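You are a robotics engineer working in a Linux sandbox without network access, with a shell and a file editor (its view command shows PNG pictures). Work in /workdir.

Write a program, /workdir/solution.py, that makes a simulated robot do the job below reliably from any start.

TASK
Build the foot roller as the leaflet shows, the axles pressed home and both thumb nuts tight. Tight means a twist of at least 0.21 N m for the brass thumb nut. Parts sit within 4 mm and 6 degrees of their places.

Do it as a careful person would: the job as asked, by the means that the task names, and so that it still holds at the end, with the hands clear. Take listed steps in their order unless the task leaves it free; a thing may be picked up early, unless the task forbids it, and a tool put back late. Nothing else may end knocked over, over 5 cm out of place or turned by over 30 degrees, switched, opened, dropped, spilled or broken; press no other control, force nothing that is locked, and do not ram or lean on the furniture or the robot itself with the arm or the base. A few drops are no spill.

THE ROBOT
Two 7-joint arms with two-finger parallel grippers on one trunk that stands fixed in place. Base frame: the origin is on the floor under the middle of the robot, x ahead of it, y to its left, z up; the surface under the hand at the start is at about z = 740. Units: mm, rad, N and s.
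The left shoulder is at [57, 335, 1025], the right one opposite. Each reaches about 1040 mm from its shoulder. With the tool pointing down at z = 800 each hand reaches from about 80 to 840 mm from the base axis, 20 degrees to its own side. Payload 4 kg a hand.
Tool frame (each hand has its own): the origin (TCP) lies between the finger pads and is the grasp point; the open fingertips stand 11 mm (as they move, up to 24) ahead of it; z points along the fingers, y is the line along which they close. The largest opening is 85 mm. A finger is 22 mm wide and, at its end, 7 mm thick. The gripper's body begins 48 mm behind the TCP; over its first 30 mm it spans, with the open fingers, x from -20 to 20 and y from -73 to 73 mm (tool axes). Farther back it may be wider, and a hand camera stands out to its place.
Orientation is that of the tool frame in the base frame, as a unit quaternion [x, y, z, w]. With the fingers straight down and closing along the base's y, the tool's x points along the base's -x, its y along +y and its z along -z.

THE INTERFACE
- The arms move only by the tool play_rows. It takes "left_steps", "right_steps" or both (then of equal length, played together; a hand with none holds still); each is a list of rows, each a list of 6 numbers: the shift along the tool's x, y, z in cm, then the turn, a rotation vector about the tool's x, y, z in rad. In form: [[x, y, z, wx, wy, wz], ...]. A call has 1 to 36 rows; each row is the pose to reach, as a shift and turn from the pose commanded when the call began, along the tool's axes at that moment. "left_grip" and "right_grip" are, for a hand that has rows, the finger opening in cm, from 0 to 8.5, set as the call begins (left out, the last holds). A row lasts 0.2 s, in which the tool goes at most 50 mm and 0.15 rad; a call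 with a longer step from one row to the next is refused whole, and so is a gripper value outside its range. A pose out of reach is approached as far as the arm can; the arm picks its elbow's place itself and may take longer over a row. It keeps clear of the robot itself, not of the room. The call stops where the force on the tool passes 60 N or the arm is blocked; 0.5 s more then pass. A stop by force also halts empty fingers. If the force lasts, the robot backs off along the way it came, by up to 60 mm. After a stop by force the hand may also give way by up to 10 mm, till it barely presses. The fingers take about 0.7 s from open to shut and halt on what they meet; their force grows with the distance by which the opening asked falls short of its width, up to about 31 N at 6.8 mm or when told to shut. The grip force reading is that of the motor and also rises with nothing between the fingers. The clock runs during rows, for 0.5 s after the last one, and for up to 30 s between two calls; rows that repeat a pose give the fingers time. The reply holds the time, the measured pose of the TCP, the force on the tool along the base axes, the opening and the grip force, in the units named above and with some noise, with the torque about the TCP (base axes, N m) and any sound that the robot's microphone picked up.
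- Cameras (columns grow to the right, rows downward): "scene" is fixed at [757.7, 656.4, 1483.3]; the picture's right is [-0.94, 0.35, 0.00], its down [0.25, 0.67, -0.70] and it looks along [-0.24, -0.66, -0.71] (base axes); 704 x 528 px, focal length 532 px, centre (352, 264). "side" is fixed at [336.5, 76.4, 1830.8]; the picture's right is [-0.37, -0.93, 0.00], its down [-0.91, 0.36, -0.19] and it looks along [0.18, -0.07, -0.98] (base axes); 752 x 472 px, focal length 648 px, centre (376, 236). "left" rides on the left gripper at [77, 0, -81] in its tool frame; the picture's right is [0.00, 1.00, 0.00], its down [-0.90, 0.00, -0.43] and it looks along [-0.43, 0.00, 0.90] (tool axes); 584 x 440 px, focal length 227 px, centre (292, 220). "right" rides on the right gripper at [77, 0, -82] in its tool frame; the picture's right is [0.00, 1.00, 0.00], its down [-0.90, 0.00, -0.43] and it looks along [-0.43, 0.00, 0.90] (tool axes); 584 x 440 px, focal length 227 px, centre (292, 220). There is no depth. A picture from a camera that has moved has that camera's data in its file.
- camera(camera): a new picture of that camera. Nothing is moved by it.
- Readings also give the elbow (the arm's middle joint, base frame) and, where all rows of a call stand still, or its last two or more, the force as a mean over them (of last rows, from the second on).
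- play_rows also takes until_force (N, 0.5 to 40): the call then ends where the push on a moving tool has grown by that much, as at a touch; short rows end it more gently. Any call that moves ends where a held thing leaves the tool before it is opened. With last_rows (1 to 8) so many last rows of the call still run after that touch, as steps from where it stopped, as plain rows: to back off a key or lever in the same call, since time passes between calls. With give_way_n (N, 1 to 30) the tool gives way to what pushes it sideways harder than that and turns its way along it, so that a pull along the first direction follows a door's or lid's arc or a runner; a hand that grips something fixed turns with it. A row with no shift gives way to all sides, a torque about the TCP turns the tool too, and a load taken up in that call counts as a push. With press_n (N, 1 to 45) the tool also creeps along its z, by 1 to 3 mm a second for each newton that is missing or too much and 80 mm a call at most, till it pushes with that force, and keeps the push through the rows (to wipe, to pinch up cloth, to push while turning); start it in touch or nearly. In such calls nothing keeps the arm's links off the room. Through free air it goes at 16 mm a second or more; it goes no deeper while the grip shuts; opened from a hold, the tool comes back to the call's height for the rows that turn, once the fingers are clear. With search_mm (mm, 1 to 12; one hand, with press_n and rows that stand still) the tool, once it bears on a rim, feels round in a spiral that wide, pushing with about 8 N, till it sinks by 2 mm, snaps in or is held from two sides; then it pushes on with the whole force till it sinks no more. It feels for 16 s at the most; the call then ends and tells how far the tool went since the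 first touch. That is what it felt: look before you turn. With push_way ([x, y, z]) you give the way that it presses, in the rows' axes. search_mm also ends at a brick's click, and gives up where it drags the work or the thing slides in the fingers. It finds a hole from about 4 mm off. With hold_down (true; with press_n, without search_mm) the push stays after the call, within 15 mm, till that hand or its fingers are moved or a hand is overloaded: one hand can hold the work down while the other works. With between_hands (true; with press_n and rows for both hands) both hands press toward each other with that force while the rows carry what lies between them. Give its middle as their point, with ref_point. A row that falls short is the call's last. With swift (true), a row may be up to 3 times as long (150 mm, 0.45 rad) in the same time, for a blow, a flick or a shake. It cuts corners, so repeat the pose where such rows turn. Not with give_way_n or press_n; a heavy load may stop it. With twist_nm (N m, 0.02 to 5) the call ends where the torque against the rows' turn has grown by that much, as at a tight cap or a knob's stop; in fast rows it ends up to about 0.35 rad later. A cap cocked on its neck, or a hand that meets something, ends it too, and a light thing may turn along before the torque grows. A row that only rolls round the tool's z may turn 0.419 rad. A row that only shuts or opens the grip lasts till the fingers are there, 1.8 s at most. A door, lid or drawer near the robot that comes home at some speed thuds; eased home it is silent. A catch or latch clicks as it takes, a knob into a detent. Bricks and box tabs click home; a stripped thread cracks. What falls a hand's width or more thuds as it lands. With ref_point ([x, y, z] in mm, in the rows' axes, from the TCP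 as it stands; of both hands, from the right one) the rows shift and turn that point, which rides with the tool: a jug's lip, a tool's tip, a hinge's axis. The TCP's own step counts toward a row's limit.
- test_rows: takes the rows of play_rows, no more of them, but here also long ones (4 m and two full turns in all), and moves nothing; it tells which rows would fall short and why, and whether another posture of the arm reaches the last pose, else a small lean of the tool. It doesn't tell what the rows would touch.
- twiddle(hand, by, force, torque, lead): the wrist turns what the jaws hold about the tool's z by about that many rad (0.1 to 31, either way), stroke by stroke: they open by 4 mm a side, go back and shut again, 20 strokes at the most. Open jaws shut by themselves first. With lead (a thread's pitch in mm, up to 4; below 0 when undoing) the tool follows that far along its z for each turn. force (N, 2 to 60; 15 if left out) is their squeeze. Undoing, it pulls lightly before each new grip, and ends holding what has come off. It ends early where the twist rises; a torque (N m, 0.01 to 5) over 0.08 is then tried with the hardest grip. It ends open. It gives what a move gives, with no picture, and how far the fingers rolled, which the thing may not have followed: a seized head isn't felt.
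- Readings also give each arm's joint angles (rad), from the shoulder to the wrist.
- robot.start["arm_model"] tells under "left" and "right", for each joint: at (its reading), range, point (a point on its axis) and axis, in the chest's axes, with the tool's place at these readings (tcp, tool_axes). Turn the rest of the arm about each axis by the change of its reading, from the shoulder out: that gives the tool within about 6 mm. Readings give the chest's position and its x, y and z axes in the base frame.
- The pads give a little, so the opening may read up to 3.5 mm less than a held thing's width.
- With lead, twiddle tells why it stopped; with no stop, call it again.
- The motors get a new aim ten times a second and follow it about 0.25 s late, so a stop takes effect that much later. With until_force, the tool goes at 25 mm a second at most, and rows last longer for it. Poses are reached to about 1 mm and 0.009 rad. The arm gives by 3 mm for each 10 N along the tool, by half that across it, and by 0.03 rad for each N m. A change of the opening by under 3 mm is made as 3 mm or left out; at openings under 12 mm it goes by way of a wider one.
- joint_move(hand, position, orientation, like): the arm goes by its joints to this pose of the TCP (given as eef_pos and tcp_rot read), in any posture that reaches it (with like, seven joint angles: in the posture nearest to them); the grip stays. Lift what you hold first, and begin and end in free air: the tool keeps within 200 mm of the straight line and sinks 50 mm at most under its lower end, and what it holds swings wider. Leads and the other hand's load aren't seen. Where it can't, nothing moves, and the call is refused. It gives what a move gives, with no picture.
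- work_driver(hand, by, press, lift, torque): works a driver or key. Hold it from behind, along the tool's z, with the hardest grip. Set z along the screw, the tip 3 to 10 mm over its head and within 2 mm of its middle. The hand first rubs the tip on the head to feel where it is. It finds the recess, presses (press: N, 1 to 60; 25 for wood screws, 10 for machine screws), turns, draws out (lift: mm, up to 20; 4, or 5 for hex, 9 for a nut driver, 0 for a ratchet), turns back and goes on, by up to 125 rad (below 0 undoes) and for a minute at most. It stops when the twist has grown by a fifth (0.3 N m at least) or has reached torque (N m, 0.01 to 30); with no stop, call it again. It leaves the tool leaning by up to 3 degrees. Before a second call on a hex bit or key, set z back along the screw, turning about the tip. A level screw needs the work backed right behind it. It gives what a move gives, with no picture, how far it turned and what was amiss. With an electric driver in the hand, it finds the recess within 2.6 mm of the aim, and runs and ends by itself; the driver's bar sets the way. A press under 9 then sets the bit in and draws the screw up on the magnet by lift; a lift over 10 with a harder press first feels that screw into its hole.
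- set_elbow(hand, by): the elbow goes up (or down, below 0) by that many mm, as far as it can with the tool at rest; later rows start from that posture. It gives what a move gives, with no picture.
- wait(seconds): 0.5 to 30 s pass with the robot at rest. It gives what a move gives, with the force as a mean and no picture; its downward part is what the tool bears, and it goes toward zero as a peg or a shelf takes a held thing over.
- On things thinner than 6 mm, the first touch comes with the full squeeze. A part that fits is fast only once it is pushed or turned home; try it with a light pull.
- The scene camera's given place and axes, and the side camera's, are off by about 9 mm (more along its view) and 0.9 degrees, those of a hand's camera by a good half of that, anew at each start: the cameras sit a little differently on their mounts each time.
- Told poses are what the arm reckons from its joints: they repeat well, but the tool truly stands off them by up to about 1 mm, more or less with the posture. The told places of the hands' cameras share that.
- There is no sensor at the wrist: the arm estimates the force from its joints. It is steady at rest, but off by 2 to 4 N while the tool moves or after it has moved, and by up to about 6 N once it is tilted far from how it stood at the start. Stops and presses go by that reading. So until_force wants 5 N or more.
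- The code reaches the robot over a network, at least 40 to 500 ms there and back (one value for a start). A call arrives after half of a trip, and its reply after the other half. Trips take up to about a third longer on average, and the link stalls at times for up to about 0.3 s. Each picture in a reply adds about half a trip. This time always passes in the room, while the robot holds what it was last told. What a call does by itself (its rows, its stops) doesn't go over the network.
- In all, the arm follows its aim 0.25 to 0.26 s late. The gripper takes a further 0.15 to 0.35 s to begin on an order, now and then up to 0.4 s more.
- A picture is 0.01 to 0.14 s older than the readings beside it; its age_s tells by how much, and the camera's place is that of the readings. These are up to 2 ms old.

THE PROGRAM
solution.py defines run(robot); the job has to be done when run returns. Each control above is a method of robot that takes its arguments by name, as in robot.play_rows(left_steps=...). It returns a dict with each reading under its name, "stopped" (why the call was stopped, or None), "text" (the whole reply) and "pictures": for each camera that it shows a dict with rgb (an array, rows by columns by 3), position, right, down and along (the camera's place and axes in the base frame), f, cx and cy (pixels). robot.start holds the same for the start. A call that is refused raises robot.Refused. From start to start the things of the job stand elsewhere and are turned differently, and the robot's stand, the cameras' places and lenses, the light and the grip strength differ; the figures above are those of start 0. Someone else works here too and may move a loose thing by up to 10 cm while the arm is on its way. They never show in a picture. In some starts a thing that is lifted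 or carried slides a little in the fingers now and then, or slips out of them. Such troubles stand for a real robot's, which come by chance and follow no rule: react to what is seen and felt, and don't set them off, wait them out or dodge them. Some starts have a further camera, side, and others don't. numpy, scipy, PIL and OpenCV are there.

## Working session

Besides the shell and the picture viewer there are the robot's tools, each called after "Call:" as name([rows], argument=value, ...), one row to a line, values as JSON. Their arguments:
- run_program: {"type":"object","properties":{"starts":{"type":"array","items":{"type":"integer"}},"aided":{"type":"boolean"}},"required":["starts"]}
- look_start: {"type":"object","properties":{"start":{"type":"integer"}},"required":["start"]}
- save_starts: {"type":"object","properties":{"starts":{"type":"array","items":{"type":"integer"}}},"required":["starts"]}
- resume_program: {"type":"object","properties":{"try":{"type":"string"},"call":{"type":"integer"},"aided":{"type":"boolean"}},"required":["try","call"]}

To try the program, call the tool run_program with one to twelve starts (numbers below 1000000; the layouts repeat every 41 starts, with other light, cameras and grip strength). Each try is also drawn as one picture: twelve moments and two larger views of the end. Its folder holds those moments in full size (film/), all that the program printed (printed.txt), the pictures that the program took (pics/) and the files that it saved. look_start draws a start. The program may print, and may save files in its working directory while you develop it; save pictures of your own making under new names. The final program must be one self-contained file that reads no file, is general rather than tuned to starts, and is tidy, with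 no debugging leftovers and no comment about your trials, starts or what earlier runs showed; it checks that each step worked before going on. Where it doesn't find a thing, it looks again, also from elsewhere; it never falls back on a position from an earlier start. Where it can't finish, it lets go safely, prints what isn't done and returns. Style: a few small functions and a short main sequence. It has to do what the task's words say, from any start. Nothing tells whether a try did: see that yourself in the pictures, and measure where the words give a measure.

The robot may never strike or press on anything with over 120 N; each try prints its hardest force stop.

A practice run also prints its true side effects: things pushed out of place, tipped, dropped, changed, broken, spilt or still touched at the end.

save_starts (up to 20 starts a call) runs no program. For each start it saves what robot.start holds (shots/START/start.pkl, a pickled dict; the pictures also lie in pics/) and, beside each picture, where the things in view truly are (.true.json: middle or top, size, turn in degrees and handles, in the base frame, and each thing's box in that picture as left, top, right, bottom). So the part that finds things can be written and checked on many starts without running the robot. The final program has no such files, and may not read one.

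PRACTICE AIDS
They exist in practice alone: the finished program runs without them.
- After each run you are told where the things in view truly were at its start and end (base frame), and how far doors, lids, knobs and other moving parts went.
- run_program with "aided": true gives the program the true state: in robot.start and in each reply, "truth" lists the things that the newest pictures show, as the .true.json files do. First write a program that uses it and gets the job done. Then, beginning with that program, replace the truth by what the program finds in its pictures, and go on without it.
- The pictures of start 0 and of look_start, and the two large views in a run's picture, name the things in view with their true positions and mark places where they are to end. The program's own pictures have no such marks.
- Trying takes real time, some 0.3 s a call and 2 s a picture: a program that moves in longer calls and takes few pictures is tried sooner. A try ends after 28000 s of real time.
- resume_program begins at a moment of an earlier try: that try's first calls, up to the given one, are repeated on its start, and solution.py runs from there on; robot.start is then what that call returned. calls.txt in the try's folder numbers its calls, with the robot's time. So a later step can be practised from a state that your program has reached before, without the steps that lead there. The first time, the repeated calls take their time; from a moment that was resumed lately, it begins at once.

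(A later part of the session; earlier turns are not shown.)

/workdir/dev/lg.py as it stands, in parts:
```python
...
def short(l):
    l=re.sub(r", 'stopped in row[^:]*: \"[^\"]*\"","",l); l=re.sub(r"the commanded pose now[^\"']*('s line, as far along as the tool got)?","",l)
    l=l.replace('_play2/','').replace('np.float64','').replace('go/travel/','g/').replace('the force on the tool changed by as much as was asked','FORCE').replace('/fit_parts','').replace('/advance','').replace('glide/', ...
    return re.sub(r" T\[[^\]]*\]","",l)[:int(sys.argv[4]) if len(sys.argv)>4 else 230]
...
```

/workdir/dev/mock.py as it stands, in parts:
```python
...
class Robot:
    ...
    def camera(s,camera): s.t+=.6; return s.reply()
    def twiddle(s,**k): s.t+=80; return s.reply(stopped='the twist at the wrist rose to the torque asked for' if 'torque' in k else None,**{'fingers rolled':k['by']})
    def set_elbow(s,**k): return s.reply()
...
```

Call:
run_program(starts=[10,18,14,27,42,43,69,72,77,63,47,56], aided=true)

```text
start 10: the program ran to its end; ended at 1609 s after 882 calls; force stops 0; side effects: none; picture: runs/024_start10/film.png
truly, at the start (base frame, mm): foot roller frame middle [603.0, -171.0, 817.0], turned 165.0 degrees; wooden side bar middle [393.0, 58.0, 748.0], turned -85.0 degrees; pale ribbed roller middle [601.0, 19.0, 767.0], turned -153.0 degrees; pale ribbed roller middle [549.0, 288.0, 767.0], turned -139.0 degrees; pale ribbed roller middle [461.0, 294.0, 767.0], turned 17.0 degrees; pale ribbed roller middle [514.0, 182.0, 767.0], turned 5.0 degrees; dark knobbed roller middle [648.0, 101.0, 767.0], turned -120.0 degrees; dark knobbed roller middle [394.0, 239.0, 767.0], turned 131.0 degrees; dark knobbed roller middle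 [498.0, -55.0, 767.0], turned 12.0 degrees; dark knobbed roller middle [701.0, -97.0, 767.0], turned -36.0 degrees; red fluted roller middle [380.0, -401.0, 758.0], turned 153.0 degrees; red fluted roller middle [535.0, -485.0, 758.0], turned 137.0 degrees; red fluted roller middle [394.0, -246.0, 758.0], turned -173.0 degrees; steel axle middle [551.0, -315.0, 812.0], turned 169.0 degrees; steel axle middle [542.0, -364.0, 812.0], turned 169.0 degrees; steel axle middle [533.0, -413.0, 812.0], turned 169.0 degrees
truly, at the end (base frame, mm): foot roller frame middle [614.0, -145.0, 817.0], turned 154.0 degrees; wooden side bar middle [685.0, -60.0, 748.0], turned 147.0 degrees; pale ribbed roller middle [699.0, -187.0, 785.0], turned -175.0 degrees; pale ribbed roller middle [530.0, -104.0, 785.0], turned 163.0 degrees; pale ribbed roller middle [531.0, -103.0, 839.0], turned -24.0 degrees; pale ribbed roller middle [699.0, -188.0, 839.0], turned -7.0 degrees; dark knobbed roller middle [572.0, -124.0, 785.0], turned -11.0 degrees; dark knobbed roller middle [573.0, -125.0, 839.0], turned -73.0 degrees; dark knobbed roller middle [656.0, -166.0, 785.0], turned -48.0 degrees; dark knobbed roller middle [657.0, -167.0, 839.0], turned -97.0 degrees; red fluted roller middle [615.0, -145.0, 812.0], turned 141.0 degrees; red fluted roller middle [614.0, -146.0, 776.0], turned 117.0 degrees; red fluted roller middle [615.0, -146.0, 847.0], turned -81.0 degrees; steel axle middle [572.0, -124.0, 813.0], turned 175.0 degrees; steel axle middle [614.0, -145.0, 813.0], turned 177.0 degrees; steel axle middle [657.0, -166.0, 813.0], turned -179.0 degrees
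[129] Trouble: the pale slipped out of the right hand.
[190] Trouble: the pale is not where it was.
[195] Trouble: the pale is not where it was.
[232] Trouble: the pale slipped out of the left hand.
[256] Trouble: the pale is not where it was.
[263] Trouble: the pale is not where it was.
[394] PRACTICE DROP dark [409. 200. 801.]
[395] Trouble: the dark slipped out of the left hand.
[439] Trouble: the dark slipped out of the left hand.
[539] PRACTICE DROP red [ 499. -207.  883.]
[540] Trouble: the red slipped out of the right hand.
[643] Trouble: the bar slipped out of the right hand.
[681] Trouble: the bar has shifted in the fingers.
[725] Trouble: the bar slipped out of the right hand.
[764] Trouble: the bar has shifted in the fingers.
[869] Trouble: the bar slipped out of the left hand.
[882] CUT OFF

start 18: the program ran to its end; ended at 1626 s after 672 calls; force stops 0; side effects: none; picture: runs/024_start18/film.png
truly, at the start (base frame, mm): foot roller frame middle [604.0, 39.0, 817.0], turned -69.0 degrees; wooden side bar middle [421.0, 22.0, 748.0], turned 100.0 degrees; pale ribbed roller middle [487.0, 229.0, 767.0], turned 168.0 degrees; pale ribbed roller middle [385.0, 261.0, 767.0], turned -27.0 degrees; pale ribbed roller middle [411.0, 331.0, 767.0], turned 73.0 degrees; pale ribbed roller middle [503.0, 364.0, 767.0], turned -106.0 degrees; dark knobbed roller middle [430.0, 459.0, 767.0], turned 59.0 degrees; dark knobbed roller middle [544.0, 294.0, 767.0], turned -89.0 degrees; dark knobbed roller middle [626.0, 257.0, 767.0], turned -13.0 degrees; dark knobbed roller middle [567.0, 393.0, 767.0], turned 56.0 degrees; red fluted roller middle [481.0, -191.0, 758.0], turned 42.0 degrees; red fluted roller middle [574.0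, -224.0, 758.0], turned -44.0 degrees; red fluted roller middle [587.0, -151.0, 758.0], turned 167.0 degrees; steel axle middle [622.0, -222.0, 812.0], turned -178.0 degrees; steel axle middle [624.0, -272.0, 812.0], turned -178.0 degrees; steel axle middle [625.0, -322.0, 812.0], turned -178.0 degrees
truly, at the end (base frame, mm): foot roller frame middle [616.0, 50.0, 817.0], turned -67.0 degrees; wooden side bar middle [617.0, 51.0, 875.0], turned -67.0 degrees; pale ribbed roller middle [653.0, -36.0, 839.0], turned -160.0 degrees; pale ribbed roller middle [579.0, 137.0, 839.0], turned -34.0 degrees; pale ribbed roller middle [579.0, 136.0, 785.0], turned 31.0 degrees; pale ribbed roller middle [652.0, -37.0, 785.0], turned -151.0 degrees; dark knobbed roller middle [598.0, 93.0, 839.0], turned -18.0 degrees; dark knobbed roller middle [598.0, 93.0, 785.0], turned -135.0 degrees; dark knobbed roller middle [634.0, 6.0, 785.0], turned -59.0 degrees; dark knobbed roller middle [635.0, 7.0, 839.0], turned 4.0 degrees; red fluted roller middle [615.0, 50.0, 776.0], turned 41.0 degrees; red fluted roller middle [617.0, 49.0, 847.0], turned 126.0 degrees; red fluted roller middle [616.0, 50.0, 812.0], turned 142.0 degrees; steel axle middle [635.0, 7.0, 813.0], turned -99.0 degrees; steel axle middle [598.0, 93.0, 813.0], turned -100.0 degrees; steel axle middle [616.0, 50.0, 813.0], turned -144.0 degrees
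[116] PRACTICE DROP pale [535. 141. 915.]
[117] Trouble: the pale slipped out of the right hand.
[405] PRACTICE DROP red [593. -56. 915.]
[406] Trouble: the red slipped out of the right hand.
[490] PRACTICE DROP bar [528.  32. 902.]
[491] Trouble: the bar slipped out of the right hand.
[608] proud 1.0 {('nut', -2): 62.7}
[670] proud 1.0 {('nut', 2): 38.9}
[670] The foot roller is built.

start 14: the program ran to its end; ended at 963 s after 427 calls; force stops 0; side effects: none; picture: runs/024_start14/film.png
truly, at the start (base frame, mm): foot roller frame middle [493.0, -98.0, 817.0], turned -109.0 degrees; wooden side bar middle [417.0, 17.0, 748.0], turned -101.0 degrees; pale ribbed roller middle [540.0, 265.0, 767.0], turned -170.0 degrees; pale ribbed roller middle [595.0, 362.0, 767.0], turned 68.0 degrees; pale ribbed roller middle [600.0, 273.0, 767.0], turned 166.0 degrees; pale ribbed roller middle [705.0, 108.0, 767.0], turned 21.0 degrees; dark knobbed roller middle [657.0, -36.0, 767.0], turned -24.0 degrees; dark knobbed roller middle [541.0, 458.0, 767.0], turned 159.0 degrees; dark knobbed roller middle [722.0, 231.0, 767.0], turned 122.0 degrees; dark knobbed roller middle [557.0, 81.0, 767.0], turned 88.0 degrees; red fluted roller middle [648.0, -182.0, 758.0], turned -97.0 degrees; red fluted roller middle [300.0, -199.0, 758.0], turned 108.0 degrees; red fluted roller middle [366.0, -223.0, 758.0], turned -163.0 degrees; steel axle middle [564.0, -292.0, 812.0], turned 165.0 degrees; steel axle middle [551.0, -341.0, 812.0], turned 165.0 degrees; steel axle middle [539.0, -389.0, 812.0], turned 165.0 degrees
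truly, at the end (base frame, mm): foot roller frame middle [493.0, -98.0, 817.0], turned -108.0 degrees; wooden side bar middle [417.0, 17.0, 748.0], turned -101.0 degrees; pale ribbed roller middle [540.0, 265.0, 767.0], turned -170.0 degrees; pale ribbed roller middle [595.0, 362.0, 767.0], turned 68.0 degrees; pale ribbed roller middle [600.0, 273.0, 767.0], turned 166.0 degrees; pale ribbed roller middle [705.0, 108.0, 767.0], turned 21.0 degrees; dark knobbed roller middle [657.0, -36.0, 767.0], turned -24.0 degrees; dark knobbed roller middle [541.0, 458.0, 767.0], turned 159.0 degrees; dark knobbed roller middle [722.0, 231.0, 767.0], turned 122.0 degrees; dark knobbed roller middle [557.0, 81.0, 767.0], turned 88.0 degrees; red fluted roller middle [648.0, -182.0, 758.0], turned -97.0 degrees; red fluted roller middle [300.0, -199.0, 758.0], turned 108.0 degrees; red fluted roller middle [366.0, -223.0, 758.0], turned -163.0 degrees; steel axle middle [479.0, -143.0, 813.0], turned -159.0 degrees; steel axle middle [508.0, -53.0, 813.0], turned -162.0 degrees; steel axle middle [540.0, -114.0, 759.0], turned -95.0 degrees
[57] Trouble: the axle slipped out of the right hand.
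[122] Trouble: no such part is within reach.
[149] Trouble: no such part is within reach.
[176] Trouble: no such part is within reach.
[203] Trouble: no such part is within reach.
[231] Trouble: no such part is within reach.
[257] Trouble: no such part is within reach.
[284] Trouble: no such part is within reach.
[312] Trouble: no such part is within reach.
[340] Trouble: no such part is within reach.
[369] Trouble: no such part is within reach.
[398] Trouble: no such part is within reach.
[424] Trouble: no such part is within reach.
[424] Stopped after too many attempts. Not done: axle on seat 0 is missing; pale on seat -2 is missing; pale on seat 2 is missing; dark on seat -1 is missing; dark on seat 1 is missing; red on seat 0 is missing; bar on seat 0 is missing; nut on seat -2 is missing; nut on seat 2 is missing.

start 27: the program ran to its end; ended at 1909 s after 769 calls; force stops 0; side effects: none; picture: runs/024_start27/film.png
truly, at the start (base frame, mm): foot roller frame middle [614.0, -236.0, 817.0], turned -46.0 degrees; wooden side bar middle [423.0, -76.0, 748.0], turned -106.0 degrees; pale ribbed roller middle [726.0, -26.0, 767.0], turned 150.0 degrees; pale ribbed roller middle [514.0, 300.0, 767.0], turned -97.0 degrees; pale ribbed roller middle [533.0, 30.0, 767.0], turned 94.0 degrees; pale ribbed roller middle [461.0, 256.0, 767.0], turned 83.0 degrees; dark knobbed roller middle [682.0, 227.0, 767.0], turned -24.0 degrees; dark knobbed roller middle [484.0, 102.0, 767.0], turned -105.0 degrees; dark knobbed roller middle [741.0, 83.0, 767.0], turned -154.0 degrees; dark knobbed roller middle [598.0, 143.0, 767.0], turned 20.0 degrees; red fluted roller middle [366.0, -244.0, 758.0], turned 21.0 degrees; red fluted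 roller middle [339.0, -405.0, 758.0], turned -109.0 degrees; red fluted roller middle [377.0, -557.0, 758.0], turned -78.0 degrees; steel axle middle [583.0, -408.0, 812.0], turned 166.0 degrees; steel axle middle [571.0, -456.0, 812.0], turned 166.0 degrees; steel axle middle [559.0, -505.0, 812.0], turned 166.0 degrees
truly, at the end (base frame, mm): foot roller frame middle [588.0, -216.0, 817.0], turned -52.0 degrees; wooden side bar middle [589.0, -216.0, 875.0], turned 128.0 degrees; pale ribbed roller middle [530.0, -141.0, 839.0], turned 129.0 degrees; pale ribbed roller middle [531.0, -141.0, 785.0], turned -147.0 degrees; pale ribbed roller middle [646.0, -290.0, 785.0], turned 41.0 degrees; pale ribbed roller middle [646.0, -290.0, 839.0], turned 69.0 degrees; dark knobbed roller middle [559.0, -179.0, 785.0], turned -62.0 degrees; dark knobbed roller middle [617.0, -253.0, 785.0], turned 173.0 degrees; dark knobbed roller middle [559.0, -179.0, 839.0], turned 63.0 degrees; dark knobbed roller middle [617.0, -253.0, 839.0], turned -52.0 degrees; red fluted roller middle [588.0, -216.0, 812.0], turned -41.0 degrees; red fluted roller middle [588.0, -216.0, 776.0], turned -140.0 degrees; red fluted roller middle [589.0, -216.0, 847.0], turned -39.0 degrees; steel axle middle [559.0, -179.0, 813.0], turned 149.0 degrees; steel axle middle [617.0, -253.0, 813.0], turned 50.0 degrees; steel axle middle [588.0, -216.0, 813.0], turned -170.0 degrees
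[76] PRACTICE DROP axle [ 604. -381.  899.]
[77] Trouble: the axle slipped out of the right hand.
[204] Trouble: the fingers did not shut on the axle.
[293] PRACTICE DROP pale [509. 139. 813.]
[294] Trouble: the pale slipped out of the right hand.
[452] PRACTICE DROP dark [699.   7. 803.]
[453] Trouble: the dark slipped out of the left hand.
[491] Trouble: the dark is not where it was.
[716] proud 0.8 {('nut', -2): 66.0}
[767] proud 0.9 {('nut', 2): 65.8}
[767] The foot roller is built.

start 42: the program ran to its end; ended at 1416 s after 645 calls; force stops 0; side effects: none; picture: runs/024_start42/film.png
truly, at the start (base frame, mm): foot roller frame middle [749.0, 176.0, 817.0], turned 149.0 degrees; wooden side bar middle [413.0, 155.0, 748.0], turned -76.0 degrees; pale ribbed roller middle [419.0, 432.0, 767.0], turned -159.0 degrees; pale ribbed roller middle [654.0, 471.0, 767.0], turned 91.0 degrees; pale ribbed roller middle [598.0, 315.0, 767.0], turned -28.0 degrees; pale ribbed roller middle [403.0, 584.0, 767.0], turned -70.0 degrees; dark knobbed roller middle [533.0, 177.0, 767.0], turned -178.0 degrees; dark knobbed roller middle [489.0, 254.0, 767.0], turned -38.0 degrees; dark knobbed roller middle [663.0, 391.0, 767.0], turned -122.0 degrees; dark knobbed roller middle [560.0, 461.0, 767.0], turned -176.0 degrees; red fluted roller middle [561.0, -35.0, 758.0], turned 135.0 degrees; red fluted roller middle [541.0, 100.0, 758.0], turned 75.0 degrees; red fluted roller middle [554.0, -123.0, 758.0], turned -176.0 degrees; steel axle middle [702.0, -12.0, 812.0], turned -167.0 degrees; steel axle middle [713.0, -61.0, 812.0], turned -167.0 degrees; steel axle middle [725.0, -110.0, 812.0], turned -167.0 degrees
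truly, at the end (base frame, mm): foot roller frame middle [616.0, 242.0, 817.0], turned 149.0 degrees; wooden side bar middle [616.0, 241.0, 875.0], turned -31.0 degrees; pale ribbed roller middle [535.0, 291.0, 839.0], turned 158.0 degrees; pale ribbed roller middle [536.0, 291.0, 785.0], turned 53.0 degrees; pale ribbed roller middle [696.0, 192.0, 785.0], turned -37.0 degrees; pale ribbed roller middle [697.0, 192.0, 839.0], turned 171.0 degrees; dark knobbed roller middle [575.0, 266.0, 839.0], turned -171.0 degrees; dark knobbed roller middle [656.0, 217.0, 839.0], turned -25.0 degrees; dark knobbed roller middle [575.0, 266.0, 785.0], turned -156.0 degrees; dark knobbed roller middle [656.0, 217.0, 785.0], turned 149.0 degrees; red fluted roller middle [615.0, 242.0, 776.0], turned 149.0 degrees; red fluted roller middle [616.0, 241.0, 847.0], turned 91.0 degrees; red fluted roller middle [616.0, 241.0, 812.0], turned -165.0 degrees; steel axle middle [616.0, 242.0, 813.0], turned -151.0 degrees; steel axle middle [656.0, 217.0, 813.0], turned -165.0 degrees; steel axle middle [576.0, 266.0, 813.0], turned 153.0 degrees
[89] PRACTICE DROP axle [721.  57. 802.]
[90] Trouble: the axle slipped out of the left hand.
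[443] PRACTICE DROP bar [440. 164. 802.]
[444] Trouble: the bar slipped out of the left hand.
[546] proud 1.1 {('nut', -2): 37.5}
[600] Trouble: the fingers have lost the nut.
[643] proud 1.0 {('nut', 2): 40.4}
[643] The foot roller is built.

start 43: the program ran to its end; ended at 1809 s after 676 calls; force stops 0; side effects: none; picture: runs/024_start43/film.png
truly, at the start (base frame, mm): foot roller frame middle [692.0, -220.0, 817.0], turned -166.0 degrees; wooden side bar middle [434.0, 28.0, 748.0], turned -100.0 degrees; pale ribbed roller middle [524.0, 151.0, 767.0], turned -40.0 degrees; pale ribbed roller middle [607.0, -18.0, 767.0], turned 97.0 degrees; pale ribbed roller middle [609.0, 247.0, 767.0], turned -144.0 degrees; pale ribbed roller middle [529.0, 81.0, 767.0], turned -95.0 degrees; dark knobbed roller middle [501.0, 368.0, 767.0], turned 160.0 degrees; dark knobbed roller middle [517.0, -60.0, 767.0], turned -35.0 degrees; dark knobbed roller middle [547.0, 271.0, 767.0], turned 84.0 degrees; dark knobbed roller middle [641.0, 181.0, 767.0], turned 107.0 degrees; red fluted roller middle [602.0, -539.0, 758.0], turned -137.0 degrees; red fluted roller middle [461.0, -467.0, 758.0], turned -172.0 degrees; red fluted roller middle [409.0, -330.0, 758.0], turned -2.0 degrees; steel axle middle [650.0, -313.0, 812.0], turned 176.0 degrees; steel axle middle [646.0, -363.0, 812.0], turned 176.0 degrees; steel axle middle [642.0, -412.0, 812.0], turned 176.0 degrees
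truly, at the end (base frame, mm): foot roller frame middle [617.0, -226.0, 817.0], turned -162.0 degrees; wooden side bar middle [617.0, -226.0, 875.0], turned -163.0 degrees; pale ribbed roller middle [707.0, -198.0, 785.0], turned -63.0 degrees; pale ribbed roller middle [527.0, -254.0, 839.0], turned 54.0 degrees; pale ribbed roller middle [707.0, -198.0, 839.0], turned -179.0 degrees; pale ribbed roller middle [528.0, -255.0, 785.0], turned -141.0 degrees; dark knobbed roller middle [662.0, -213.0, 839.0], turned 120.0 degrees; dark knobbed roller middle [572.0, -240.0, 785.0], turned -61.0 degrees; dark knobbed roller middle [573.0, -240.0, 839.0], turned 51.0 degrees; dark knobbed roller middle [662.0, -213.0, 785.0], turned 88.0 degrees; red fluted roller middle [617.0, -226.0, 812.0], turned -100.0 degrees; red fluted roller middle [617.0, -227.0, 776.0], turned -133.0 degrees; red fluted roller middle [618.0, -226.0, 847.0], turned 14.0 degrees; steel axle middle [661.0, -212.0, 813.0], turned -174.0 degrees; brass thumb nut middle [706.0, -198.0, 889.0], turned 51.0 degrees; brass thumb nut middle [527.0, -255.0, 889.0], turned -110.0 degrees
[109] Trouble: the pale is not where it was.
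[139] PRACTICE DROP pale [549.  27. 802.]
[140] Trouble: the pale slipped out of the right hand.
[206] Trouble: the pale slipped out of the right hand.
[473] PRACTICE DROP bar [524. -94. 803.]
[474] Trouble: the bar slipped out of the right hand.
[496] Trouble: the bar is not where it was.
[624] proud 1.0 {('nut', -2): 44.5}
[674] proud 1.0 {('nut', 2): 72.1}
[674] The foot roller is built.

start 69: the program ran to its end; ended at 1589 s after 678 calls; force stops 0; side effects: none; picture: runs/024_start69/film.png
truly, at the start (base frame, mm): foot roller frame middle [631.0, -240.0, 817.0], turned 4.0 degrees; wooden side bar middle [350.0, -130.0, 748.0], turned -74.0 degrees; pale ribbed roller middle [554.0, 0.0, 767.0], turned 175.0 degrees; pale ribbed roller middle [562.0, 303.0, 767.0], turned -175.0 degrees; pale ribbed roller middle [697.0, 360.0, 767.0], turned -3.0 degrees; pale ribbed roller middle [533.0, 413.0, 767.0], turned -139.0 degrees; dark knobbed roller middle [545.0, -133.0, 767.0], turned 164.0 degrees; dark knobbed roller middle [454.0, 375.0, 767.0], turned 108.0 degrees; dark knobbed roller middle [453.0, 87.0, 767.0], turned -150.0 degrees; dark knobbed roller middle [395.0, 254.0, 767.0], turned 63.0 degrees; red fluted roller middle [572.0, -78.0, 758.0], turned 158.0 degrees; red fluted roller middle [464.0, -171.0, 758.0], turned -104.0 degrees; red fluted roller middle [440.0, -365.0, 758.0], turned 157.0 degrees; steel axle middle [556.0, -313.0, 812.0], turned 172.0 degrees; steel axle middle [549.0, -362.0, 812.0], turned 172.0 degrees; steel axle middle [542.0, -412.0, 812.0], turned 172.0 degrees
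truly, at the end (base frame, mm): foot roller frame middle [529.0, -239.0, 817.0], turned 3.0 degrees; wooden side bar middle [530.0, -239.0, 875.0], turned -177.0 degrees; pale ribbed roller middle [624.0, -234.0, 839.0], turned 11.0 degrees; pale ribbed roller middle [436.0, -243.0, 785.0], turned 144.0 degrees; pale ribbed roller middle [624.0, -234.0, 785.0], turned -41.0 degrees; pale ribbed roller middle [435.0, -243.0, 839.0], turned 179.0 degrees; dark knobbed roller middle [482.0, -241.0, 785.0], turned 158.0 degrees; dark knobbed roller middle [576.0, -236.0, 785.0], turned 50.0 degrees; dark knobbed roller middle [483.0, -242.0, 839.0], turned 173.0 degrees; dark knobbed roller middle [577.0, -237.0, 839.0], turned 8.0 degrees; red fluted roller middle [530.0, -239.0, 812.0], turned 141.0 degrees; red fluted roller middle [530.0, -239.0, 847.0], turned 153.0 degrees; red fluted roller middle [530.0, -239.0, 776.0], turned 168.0 degrees; steel axle middle [483.0, -241.0, 813.0], turned -170.0 degrees; brass thumb nut middle [436.0, -243.0, 889.0], turned -1.0 degrees; brass thumb nut middle [623.0, -234.0, 889.0], turned -146.0 degrees
[113] PRACTICE DROP pale [ 543. -146.  824.]
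[114] Trouble: the pale slipped out of the right hand.
[243] Trouble: the right hand was stopped in row 19 (right hand): the arm was blocked; the commanded pose is now the measured one.
[428] PRACTICE DROP red [ 506. -188.  891.]
[429] Trouble: the red slipped out of the right hand.
[483] PRACTICE DROP bar [ 372. -139.  802.]
[484] Trouble: the bar slipped out of the right hand.
[602] proud 0.5 {('nut', -2): 38.3}
[676] proud 0.6 {('nut', 2): 41.1}
[676] The foot roller is built.

start 72: the program ran to its end; ended at 1628 s after 650 calls; force stops 0; side effects: none; picture: runs/024_start72/film.png
truly, at the start (base frame, mm): foot roller frame middle [699.0, 134.0, 817.0], turned -1.0 degrees; wooden side bar middle [411.0, 275.0, 748.0], turned 85.0 degrees; pale ribbed roller middle [341.0, 436.0, 767.0], turned 98.0 degrees; pale ribbed roller middle [570.0, 380.0, 767.0], turned -96.0 degrees; pale ribbed roller middle [614.0, 224.0, 767.0], turned 150.0 degrees; pale ribbed roller middle [392.0, 474.0, 767.0], turned 78.0 degrees; dark knobbed roller middle [517.0, 0.0, 767.0], turned -50.0 degrees; dark knobbed roller middle [471.0, 509.0, 767.0], turned 125.0 degrees; dark knobbed roller middle [334.0, 578.0, 767.0], turned -88.0 degrees; dark knobbed roller middle [522.0, 154.0, 767.0], turned -65.0 degrees; red fluted roller middle [574.0, -117.0, 758.0], turned 39.0 degrees; red fluted roller middle [785.0, 16.0, 758.0], turned 105.0 degrees; red fluted roller middle [708.0, -223.0, 758.0], turned -22.0 degrees; steel axle middle [661.0, -80.0, 812.0], turned -175.0 degrees; steel axle middle [666.0, -130.0, 812.0], turned -175.0 degrees; steel axle middle [671.0, -179.0, 812.0], turned -175.0 degrees
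truly, at the end (base frame, mm): foot roller frame middle [552.0, 139.0, 817.0], turned -4.0 degrees; wooden side bar middle [552.0, 139.0, 875.0], turned 177.0 degrees; pale ribbed roller middle [646.0, 133.0, 785.0], turned -24.0 degrees; pale ribbed roller middle [459.0, 145.0, 785.0], turned -129.0 degrees; pale ribbed roller middle [458.0, 144.0, 839.0], turned 138.0 degrees; pale ribbed roller middle [646.0, 134.0, 839.0], turned -162.0 degrees; dark knobbed roller middle [505.0, 142.0, 785.0], turned -18.0 degrees; dark knobbed roller middle [506.0, 141.0, 839.0], turned 83.0 degrees; dark knobbed roller middle [599.0, 136.0, 839.0], turned 141.0 degrees; dark knobbed roller middle [600.0, 136.0, 785.0], turned -54.0 degrees; red fluted roller middle [553.0, 139.0, 776.0], turned 68.0 degrees; red fluted roller middle [552.0, 139.0, 812.0], turned 99.0 degrees; red fluted roller middle [552.0, 138.0, 847.0], turned 5.0 degrees; steel axle middle [599.0, 136.0, 813.0], turned -157.0 degrees; steel axle middle [552.0, 139.0, 813.0], turned -157.0 degrees; steel axle middle [505.0, 142.0, 813.0], turned 176.0 degrees
[133] PRACTICE DROP pale [555. 221. 814.]
[134] Trouble: the pale slipped out of the left hand.
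[300] PRACTICE DROP dark [698. 191. 885.]
[301] Trouble: the dark slipped out of the left hand.
[497] PRACTICE DROP bar [500. 227. 876.]
[498] Trouble: the bar slipped out of the left hand.
[587] proud 0.9 {('nut', -2): 40.7}
[648] proud 0.7 {('nut', 2): 45.9}
[648] The foot roller is built.

start 77: the program ran to its end; ended at 1290 s after 882 calls; force stops 0; side effects: none; picture: runs/024_start77/film.png
truly, at the start (base frame, mm): foot roller frame middle [721.0, 2.0, 817.0], turned -174.0 degrees; wooden side bar middle [443.0, -10.0, 748.0], turned -109.0 degrees; pale ribbed roller middle [399.0, 228.0, 767.0], turned 92.0 degrees; pale ribbed roller middle [400.0, 423.0, 767.0], turned 30.0 degrees; pale ribbed roller middle [646.0, 107.0, 767.0], turned -77.0 degrees; pale ribbed roller middle [551.0, 267.0, 767.0], turned -78.0 degrees; dark knobbed roller middle [634.0, 219.0, 767.0], turned 21.0 degrees; dark knobbed roller middle [410.0, 310.0, 767.0], turned -158.0 degrees; dark knobbed roller middle [603.0, 326.0, 767.0], turned 90.0 degrees; dark knobbed roller middle [557.0, 178.0, 767.0], turned 70.0 degrees; red fluted roller middle [421.0, -354.0, 758.0], turned -110.0 degrees; red fluted roller middle [376.0, -259.0, 758.0], turned 161.0 degrees; red fluted roller middle [638.0, -411.0, 758.0], turned -114.0 degrees; steel axle middle [629.0, -204.0, 812.0], turned -179.0 degrees; steel axle middle [630.0, -254.0, 812.0], turned -179.0 degrees; steel axle middle [631.0, -304.0, 812.0], turned -179.0 degrees
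truly, at the end (base frame, mm): foot roller frame middle [721.0, 4.0, 817.0], turned -175.0 degrees; wooden side bar middle [443.0, -10.0, 748.0], turned -109.0 degrees; pale ribbed roller middle [399.0, 228.0, 767.0], turned 92.0 degrees; pale ribbed roller middle [400.0, 423.0, 767.0], turned 30.0 degrees; pale ribbed roller middle [646.0, 108.0, 767.0], turned -77.0 degrees; pale ribbed roller middle [551.0, 267.0, 767.0], turned -78.0 degrees; dark knobbed roller middle [634.0, 219.0, 767.0], turned 21.0 degrees; dark knobbed roller middle [410.0, 310.0, 767.0], turned -158.0 degrees; dark knobbed roller middle [603.0, 326.0, 767.0], turned 90.0 degrees; dark knobbed roller middle [557.0, 178.0, 767.0], turned 70.0 degrees; red fluted roller middle [421.0, -354.0, 758.0], turned -110.0 degrees; red fluted roller middle [376.0, -259.0, 758.0], turned 161.0 degrees; red fluted roller middle [638.0, -411.0, 758.0], turned -114.0 degrees; steel axle middle [674.0, -1.0, 813.0], turned 166.0 degrees; steel axle middle [675.0, 92.0, 747.0], turned 103.0 degrees; steel axle middle [721.0, 4.0, 813.0], turned -156.0 degrees
[75] Trouble: the axle slipped out of the right hand.
[137] Trouble: the fingers did not shut on the axle.
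[226] Trouble: no such part is in sight.
[294] Trouble: the fingers did not shut on the axle.
[346] Trouble: no such part is in sight.
[413] Trouble: no such part is in sight.
[470] Trouble: no such part is in sight.
[534] Trouble: no such part is in sight.
[602] Trouble: no such part is in sight.
[663] Trouble: no such part is in sight.
[723] Trouble: no such part is in sight.
[794] Trouble: no such part is in sight.
[851] Trouble: no such part is in sight.
[882] CUT OFF

start 63: the program ran to its end; ended at 1999 s after 881 calls; force stops 0; side effects: none; picture: runs/024_start63/film.png
truly, at the start (base frame, mm): foot roller frame middle [527.0, -196.0, 817.0], turned 168.0 degrees; wooden side bar middle [518.0, 23.0, 748.0], turned -82.0 degrees; pale ribbed roller middle [501.0, 419.0, 767.0], turned -176.0 degrees; pale ribbed roller middle [653.0, 104.0, 767.0], turned -66.0 degrees; pale ribbed roller middle [524.0, 325.0, 767.0], turned 131.0 degrees; pale ribbed roller middle [669.0, 464.0, 767.0], turned 177.0 degrees; dark knobbed roller middle [621.0, 207.0, 767.0], turned -53.0 degrees; dark knobbed roller middle [453.0, 253.0, 767.0], turned -22.0 degrees; dark knobbed roller middle [518.0, 507.0, 767.0], turned -62.0 degrees; dark knobbed roller middle [743.0, 127.0, 767.0], turned 77.0 degrees; red fluted roller middle [540.0, -328.0, 758.0], turned -177.0 degrees; red fluted roller middle [812.0, -36.0, 758.0], turned -174.0 degrees; red fluted roller middle [757.0, -349.0, 758.0], turned -109.0 degrees; steel axle middle [680.0, -214.0, 812.0], turned 178.0 degrees; steel axle middle [679.0, -264.0, 812.0], turned 178.0 degrees; steel axle middle [677.0, -314.0, 812.0], turned 178.0 degrees
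truly, at the end (base frame, mm): foot roller frame middle [512.0, -210.0, 817.0], turned 163.0 degrees; wooden side bar middle [513.0, -210.0, 875.0], turned 163.0 degrees; pale ribbed roller middle [422.0, -182.0, 839.0], turned 140.0 degrees; pale ribbed roller middle [421.0, -183.0, 785.0], turned -87.0 degrees; pale ribbed roller middle [603.0, -238.0, 785.0], turned 65.0 degrees; pale ribbed roller middle [603.0, -238.0, 839.0], turned -141.0 degrees; dark knobbed roller middle [557.0, -223.0, 839.0], turned -62.0 degrees; dark knobbed roller middle [557.0, -224.0, 785.0], turned -67.0 degrees; dark knobbed roller middle [467.0, -197.0, 785.0], turned -106.0 degrees; dark knobbed roller middle [467.0, -197.0, 839.0], turned 63.0 degrees; red fluted roller middle [512.0, -210.0, 776.0], turned 173.0 degrees; red fluted roller middle [513.0, -211.0, 847.0], turned 135.0 degrees; red fluted roller middle [513.0, -211.0, 812.0], turned -131.0 degrees; steel axle middle [467.0, -197.0, 813.0], turned 177.0 degrees; steel axle middle [512.0, -210.0, 813.0], turned 161.0 degrees; steel axle middle [557.0, -224.0, 813.0], turned 175.0 degrees
[77] PRACTICE DROP axle [ 530. -237.  801.]
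[78] Trouble: the axle slipped out of the right hand.
[186] Trouble: the pale slipped out of the left hand.
[254] PRACTICE DROP pale [597. -99. 816.]
[255] Trouble: the pale slipped out of the left hand.
[540] PRACTICE DROP nut [ 581. -213.  915.]
[541] Trouble: the nut slipped out of the right hand.
[578] Trouble: the nut does not go onto its seat.
[644] Trouble: the fingers have lost the nut.
[683] Trouble: the fingers have lost the nut.
[728] proud 1.1 {('nut', -2): 74.0}
[760] Trouble: the frame is out of reach.
[780] Trouble: the frame is out of reach.
[798] Trouble: the frame is out of reach.
[816] Trouble: the frame is out of reach.
[834] Trouble: the frame is out of reach.
[853] Trouble: the frame is out of reach.
[873] Trouble: the frame is out of reach.
[881] CUT OFF

start 47: the program ran to its end; ended at 1590 s after 741 calls; force stops 0; side effects: none; picture: runs/024_start47/film.png
truly, at the start (base frame, mm): foot roller frame middle [505.0, 202.0, 817.0], turned -78.0 degrees; wooden side bar middle [348.0, 163.0, 748.0], turned -83.0 degrees; pale ribbed roller middle [385.0, 359.0, 767.0], turned 103.0 degrees; pale ribbed roller middle [424.0, 227.0, 767.0], turned -86.0 degrees; pale ribbed roller middle [441.0, 568.0, 767.0], turned 136.0 degrees; pale ribbed roller middle [281.0, 357.0, 767.0], turned 120.0 degrees; dark knobbed roller middle [530.0, 427.0, 767.0], turned -78.0 degrees; dark knobbed roller middle [618.0, 218.0, 767.0], turned -157.0 degrees; dark knobbed roller middle [274.0, 589.0, 767.0], turned 22.0 degrees; dark knobbed roller middle [289.0, 425.0, 767.0], turned 69.0 degrees; red fluted roller middle [593.0, -159.0, 758.0], turned 149.0 degrees; red fluted roller middle [457.0, -88.0, 758.0], turned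 115.0 degrees; red fluted roller middle [591.0, -271.0, 758.0], turned -43.0 degrees; steel axle middle [645.0, -17.0, 812.0], turned -168.0 degrees; steel axle middle [655.0, -66.0, 812.0], turned -168.0 degrees; steel axle middle [666.0, -115.0, 812.0], turned -168.0 degrees
truly, at the end (base frame, mm): foot roller frame middle [516.0, 202.0, 817.0], turned -92.0 degrees; wooden side bar middle [517.0, 203.0, 875.0], turned -92.0 degrees; pale ribbed roller middle [513.0, 109.0, 785.0], turned 53.0 degrees; pale ribbed roller middle [521.0, 297.0, 839.0], turned 85.0 degrees; pale ribbed roller middle [513.0, 109.0, 839.0], turned 60.0 degrees; pale ribbed roller middle [520.0, 297.0, 785.0], turned 86.0 degrees; dark knobbed roller middle [515.0, 155.0, 785.0], turned 171.0 degrees; dark knobbed roller middle [515.0, 155.0, 839.0], turned -136.0 degrees; dark knobbed roller middle [519.0, 250.0, 785.0], turned -120.0 degrees; dark knobbed roller middle [518.0, 249.0, 839.0], turned -45.0 degrees; red fluted roller middle [517.0, 203.0, 812.0], turned 100.0 degrees; red fluted roller middle [517.0, 202.0, 776.0], turned 72.0 degrees; red fluted roller middle [517.0, 202.0, 847.0], turned 17.0 degrees; steel axle middle [516.0, 202.0, 813.0], turned -167.0 degrees; steel axle middle [515.0, 155.0, 813.0], turned 146.0 degrees; steel axle middle [518.0, 249.0, 813.0], turned -122.0 degrees
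[109] Trouble: the pale slipped out of the right hand.
[164] PRACTICE DROP pale [477. 366. 871.]
[165] Trouble: the pale slipped out of the left hand.
[289] Trouble: the dark slipped out of the left hand.
[346] Trouble: the dark slipped out of the left hand.
[602] proud 0.9 {('nut', -2): 41.5}
[657] Trouble: the fingers have lost the nut.
[696] Trouble: the fingers have lost the nut.
[739] proud 0.8 {('nut', 2): 47.5}
[739] The foot roller is built.

start 56: the program ran to its end; ended at 1352 s after 560 calls; force stops 0; side effects: none; picture: runs/024_start56/film.png
truly, at the start (base frame, mm): foot roller frame middle [438.0, 2.0, 817.0], turned 90.0 degrees; wooden side bar middle [346.0, 67.0, 748.0], turned -92.0 degrees; pale ribbed roller middle [564.0, 410.0, 767.0], turned 89.0 degrees; pale ribbed roller middle [439.0, 194.0, 767.0], turned 140.0 degrees; pale ribbed roller middle [388.0, 332.0, 767.0], turned 156.0 degrees; pale ribbed roller middle [452.0, 275.0, 767.0], turned 54.0 degrees; dark knobbed roller middle [506.0, 508.0, 767.0], turned 84.0 degrees; dark knobbed roller middle [408.0, 426.0, 767.0], turned 62.0 degrees; dark knobbed roller middle [310.0, 334.0, 767.0], turned 2.0 degrees; dark knobbed roller middle [531.0, 321.0, 767.0], turned -159.0 degrees; red fluted roller middle [526.0, -13.0, 758.0], turned 23.0 degrees; red fluted roller middle [310.0, -328.0, 758.0], turned 59.0 degrees; red fluted roller middle [343.0, -121.0, 758.0], turned 134.0 degrees; steel axle middle [554.0, -188.0, 812.0], turned 176.0 degrees; steel axle middle [550.0, -238.0, 812.0], turned 176.0 degrees; steel axle middle [547.0, -288.0, 812.0], turned 176.0 degrees
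truly, at the end (base frame, mm): foot roller frame middle [441.0, 4.0, 817.0], turned 89.0 degrees; wooden side bar middle [442.0, 3.0, 875.0], turned 89.0 degrees; pale ribbed roller middle [444.0, 97.0, 839.0], turned 29.0 degrees; pale ribbed roller middle [443.0, 97.0, 785.0], turned 129.0 degrees; pale ribbed roller middle [440.0, -90.0, 785.0], turned 85.0 degrees; pale ribbed roller middle [440.0, -90.0, 839.0], turned 16.0 degrees; dark knobbed roller middle [441.0, 51.0, 839.0], turned -52.0 degrees; dark knobbed roller middle [440.0, -43.0, 839.0], turned -60.0 degrees; dark knobbed roller middle [442.0, 51.0, 785.0], turned -86.0 degrees; dark knobbed roller middle [440.0, -43.0, 785.0], turned 132.0 degrees; red fluted roller middle [441.0, 4.0, 812.0], turned -44.0 degrees; red fluted roller middle [441.0, 3.0, 847.0], turned 129.0 degrees; red fluted roller middle [442.0, 3.0, 776.0], turned 97.0 degrees; steel axle middle [442.0, 51.0, 813.0], turned -140.0 degrees; steel axle middle [440.0, -43.0, 813.0], turned -143.0 degrees; steel axle middle [441.0, 4.0, 813.0], turned -150.0 degrees
[51] Trouble: the bar is not where it was.
[239] PRACTICE DROP dark [465. 169. 869.]
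[240] Trouble: the dark slipped out of the left hand.
[429] PRACTICE DROP nut [380. -50. 905.]
[430] Trouble: the nut slipped out of the right hand.
[498] proud 1.1 {('nut', -2): 37.9}
[558] proud 0.9 {('nut', 2): 37.9}
[558] The foot roller is built.
```

```bash
cd /workdir; for s in 42 47 63; do echo == $s; grep -E "turn_nut|hold_frame.*grip': 0" runs/024_start$s/log.txt | sed -E "s/_play2\///g; s/np.float64//g; s/'lead': \([-0-9.]+\),? ?//; s/turn_nut[a-z_\/]*//; s/'fingers rolled'/fr/; s/ q\[.*\]//; s/ l-?0.0[0-9]+//; s/ T\[[^]]*\]//; s/'torque': 0.45//; s/grip\/[a-z_\/]*/G/" | cut -c1-250; done
```

```text
== 42
375 t611.8 l G {'left_grip': 0.0} p[672.7, 223.0, 866.5] h-0.176 F[-0.9, -0.3, 2.0] o33.5 g31.7 {}
404 t660.5 l G {'left_grip': 0.0} p[540.7, 302.7, 867.1] h-0.330 F[-0.7, -2.1, 3.0] o34.9 g31.9 {}
526 t878.5 l  {'by': 9.42477796076938, } p[696.1, 194.9, 913.7] h-0.222 F[2.1, -1.8, 2.1] o41.8 g0.1 {fr: 9.425, 'strokes': 5}
532 t890.5 r G {'right_grip': 0.0} p[515.7, 254.6, 912.2] h0.912 l0.748 F[-0.2, -0.3, -0.4] o5.0 g30.9 {}
533 t954.5 l  {'by': 31, , 'force': 15} p[696.5, 193.6, 912.4] h-3.186 F[0.1, -1.0, 2.5] o42.1 g0.0 {fr: 15.533, 'strokes': 6}
534 t1013.8 l  {'by': 31, , 'force': 15} p[696.4, 192.7, 910.5] h-3.188 F[-0.1, 1.7, 0.3] o40.7 g0.0 {fr: 12.566, 'strokes': 5}
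535 t1036.1 l  {'by': 31, , 'force': 15} p[696.1, 192.9, 910.4] h-0.267 F[1.0, -1.5, -0.7] o40.0 g0.0 {'stopped': 'the twist at the wrist rose to the torque asked for', fr: 0.017, 'strokes': 2}
585 t1146.2 l  {'by': 9.42477796076938, } p[521.7, 263.4, 913.3] h-3.308 F[-0.6, -0.3, 1.4] o42.1 g0.1 {fr: 9.425, 'strokes': 4}
591 t1157.2 r G {'right_grip': 0.0} p[695.9, 183.4, 911.9] h1.478 l0.756 F[-0.6, -0.9, 0.0] o27.7 g31.7 {}
592 t1217.1 l  {'by': 31, , 'force': 15} p[521.7, 265.2, 912.5] h-3.833 F[0.0, -0.5, 1.9] o42.1 g0.0 {fr: 13.09, 'strokes': 5}
593 t1277.1 l  {'by': 31, , 'force': 15} p[521.6, 265.0, 911.0] h-3.835 F[0.6, -0.3, 2.7] o41.8 g0.1 {fr: 12.566, 'strokes': 5}
594 t1323.7 l  {'by': 31, , 'force': 15} p[521.8, 269.0, 908.6] h-2.253 F[-1.0, -1.2, 1.8] o0.0 g21.9 {'stopped': 'the grip shut on nothing', fr: 5.306, 'strokes': 3}
595 t1324.9 l G {'left_grip': 1.2} p[521.8, 269.0, 908.6] h-2.253 F[-0.9, -0.9, 1.8] o11.9 g0.0 {}
631 t1381.0 r G {'right_grip': 0.0} p[696.6, 184.6, 912.2] h1.474 l0.756 F[-1.2, 1.6, 1.3] o26.6 g31.5 {}
632 t1392.8 l  {'by': 31, , 'force': 15} p[536.1, 290.2, 914.8] h-0.255 F[0.3, -1.0, 2.2] o41.0 g0.1 {'stopped': 'the twist at the wrist rose to the torque asked for', fr: 0.035, 'strokes': 2}
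== 47
582 t910.1 r  {'by': 9.42477796076938, } p[524.5, 109.9, 912.8] h0.773 F[-1.4, 0.3, 0.2] o42.1 g0.0 {fr: 9.425, 'strokes': 5}
588 t919.9 l G {'left_grip': 0.0} p[486.5, 298.4, 912.5] h1.737 l-0.453 F[0.0, -0.8, 2.9] o5.7 g29.1 {}
589 t982.8 r  {'by': 31, , 'force': 15} p[523.7, 109.5, 909.2] h-2.199 F[-0.6, 1.6, 0.9] o41.6 g0.0 {fr: 15.533, 'strokes': 6}
590 t1042.6 r  {'by': 31, , 'force': 15} p[522.7, 109.5, 907.4] h-2.206 F[-1.3, 1.1, 0.0] o42.1 g0.0 {fr: 12.566, 'strokes': 5}
591 t1092.7 r  {'by': 31, , 'force': 15} p[518.9, 110.8, 908.3] h0.478 F[-1.9, 1.0, 0.4] o40.8 g0.1 {'stopped': 'the twist at the wrist rose to the torque asked for', fr: 3.962, 'strokes': 5}
642 t1199.3 l  {'by': 9.42477796076938, } p[488.4, 294.5, 913.1] h-3.238 F[-0.6, -0.5, 2.0] o40.8 g0.1 {fr: 9.425, 'strokes': 4}
648 t1210.3 r G {'right_grip': 0.0} p[515.4, 103.7, 913.0] h-1.317 l-0.449 F[-0.8, 0.9, 1.1] o27.6 g30.6 {}
649 t1271.1 l  {'by': 31, , 'force': 15} p[488.1, 294.2, 910.2] h-3.936 F[-1.0, 0.3, 2.0] o40.8 g0.2 {fr: 13.265, 'strokes': 5}
650 t1330.5 l  {'by': 31, , 'force': 15} p[488.6, 294.1, 908.6] h-3.941 F[1.0, 0.2, 1.6] o40.8 g0.0 {fr: 12.566, 'strokes': 5}
651 t1396.5 l  {'by': 31, , 'force': 15} p[492.1, 294.8, 906.7] h-2.901 F[-0.8, -0.5, 1.8] o0.0 g17.6 {'stopped': 'the grip shut on nothing', fr: 5.794, 'strokes': 6}
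652 t1397.8 l G {'left_grip': 1.2} p[492.3, 294.9, 907.0] h-2.901 F[0.4, 0.1, 2.7] o12.0 g0.0 {}
689 t1452.1 r G {'right_grip': 0.0} p[514.0, 105.4, 913.4] h-1.586 l-0.302 F[-0.4, 0.9, 1.6] o28.1 g30.9 {}
690 t1499.1 l  {'by': 31, , 'force': 15} p[519.4, 296.7, 919.3] h-2.364 F[0.0, 0.6, 1.0] o0.0 g24.6 {'stopped': 'the grip shut on nothing', fr: 6.126, 'strokes': 4}
691 t1501.0 l G {'left_grip': 1.2} p[519.6, 296.5, 919.7] h-2.364 F[0.2, 0.4, 3.0] o12.0 g0.0 {}
727 t1554.5 r G {'right_grip': 0.0} p[511.8, 103.6, 913.2] h-1.841 l-0.452 F[-0.2, -0.1, 0.9] o27.6 g31.3 {}
728 t1568.0 l  {'by': 31, , 'force': 60} p[520.2, 296.2, 914.9] h-0.456 F[0.3, 1.3, 1.0] o42.4 g0.1 {'stopped': 'the twist at the wrist rose to the torque asked for', fr: 0.367, 'strokes': 2}
== 63
486 t911.3 r G {'right_grip': 0.0} p[614.4, -215.1, 867.0] h0.212 F[1.8, -1.1, -0.6] o34.7 g26.4 {}
629 t1217.7 r  {'by': 9.42477796076938, } p[608.3, -194.4, 913.9] h-0.277 F[1.5, -1.1, -1.4] o41.1 g0.1 {fr: 9.425, 'strokes': 5}
635 t1229.7 l G {'left_grip': 0.0} p[415.8, -179.7, 913.2] h-0.697 l0.599 F[0.1, 1.0, 0.9] o5.4 g24.8 {}
636 t1293.1 r  {'by': 31, , 'force': 15} p[608.8, -195.3, 911.2] h-2.899 F[-0.7, 0.7, 0.5] o41.1 g0.1 {fr: 15.184, 'strokes': 6}
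637 t1375.9 r  {'by': 31, , 'force': 15} p[608.9, -194.3, 910.6] h-1.602 F[0.8, 0.2, -2.1] o40.5 g0.0 {fr: 14.399, 'strokes': 7}
638 t1429.3 r  {'by': 31, , 'force': 15} p[603.1, -196.3, 908.1] h-1.054 F[-1.1, -0.8, -0.1] o0.0 g21.2 {'stopped': 'the grip shut on nothing', fr: 4.538, 'strokes': 3}
639 t1430.8 r G {'right_grip': 1.2} p[603.1, -196.2, 908.1] h-1.054 F[-1.2, -0.8, -0.1] o11.9 g0.1 {}
675 t1494.2 l G {'left_grip': 0.0} p[418.8, -179.6, 913.0] h-0.963 l0.452 F[-1.2, 1.9, 0.7] o5.4 g24.8 {}
676 t1555.6 r  {'by': 31, , 'force': 60} p[602.2, -233.0, 916.0] h-2.773 F[0.0, -1.5, 0.5] o42.2 g0.0 {fr: 12.392, 'strokes': 5}
677 t1604.3 r  {'by': 31, , 'force': 60} p[601.7, -233.6, 919.9] h-0.814 F[1.0, -0.4, -0.5] o0.0 g17.5 {'stopped': 'the grip shut on nothing', fr: 5.323, 'strokes': 3}
678 t1605.8 r G {'right_grip': 1.2} p[601.9, -233.5, 920.3] h-0.814 F[0.9, -0.2, -0.6] o11.9 g0.0 {}
715 t1670.9 l G {'left_grip': 0.0} p[419.0, -175.5, 913.3] h-1.219 l0.603 F[-1.0, 1.2, 1.5] o5.4 g24.3 {}
716 t1732.4 r  {'by': 31, , 'force': 60} p[601.3, -237.0, 916.0] h-3.148 F[0.0, -0.4, -0.6] o42.5 g0.1 {fr: 12.741, 'strokes': 5}
```

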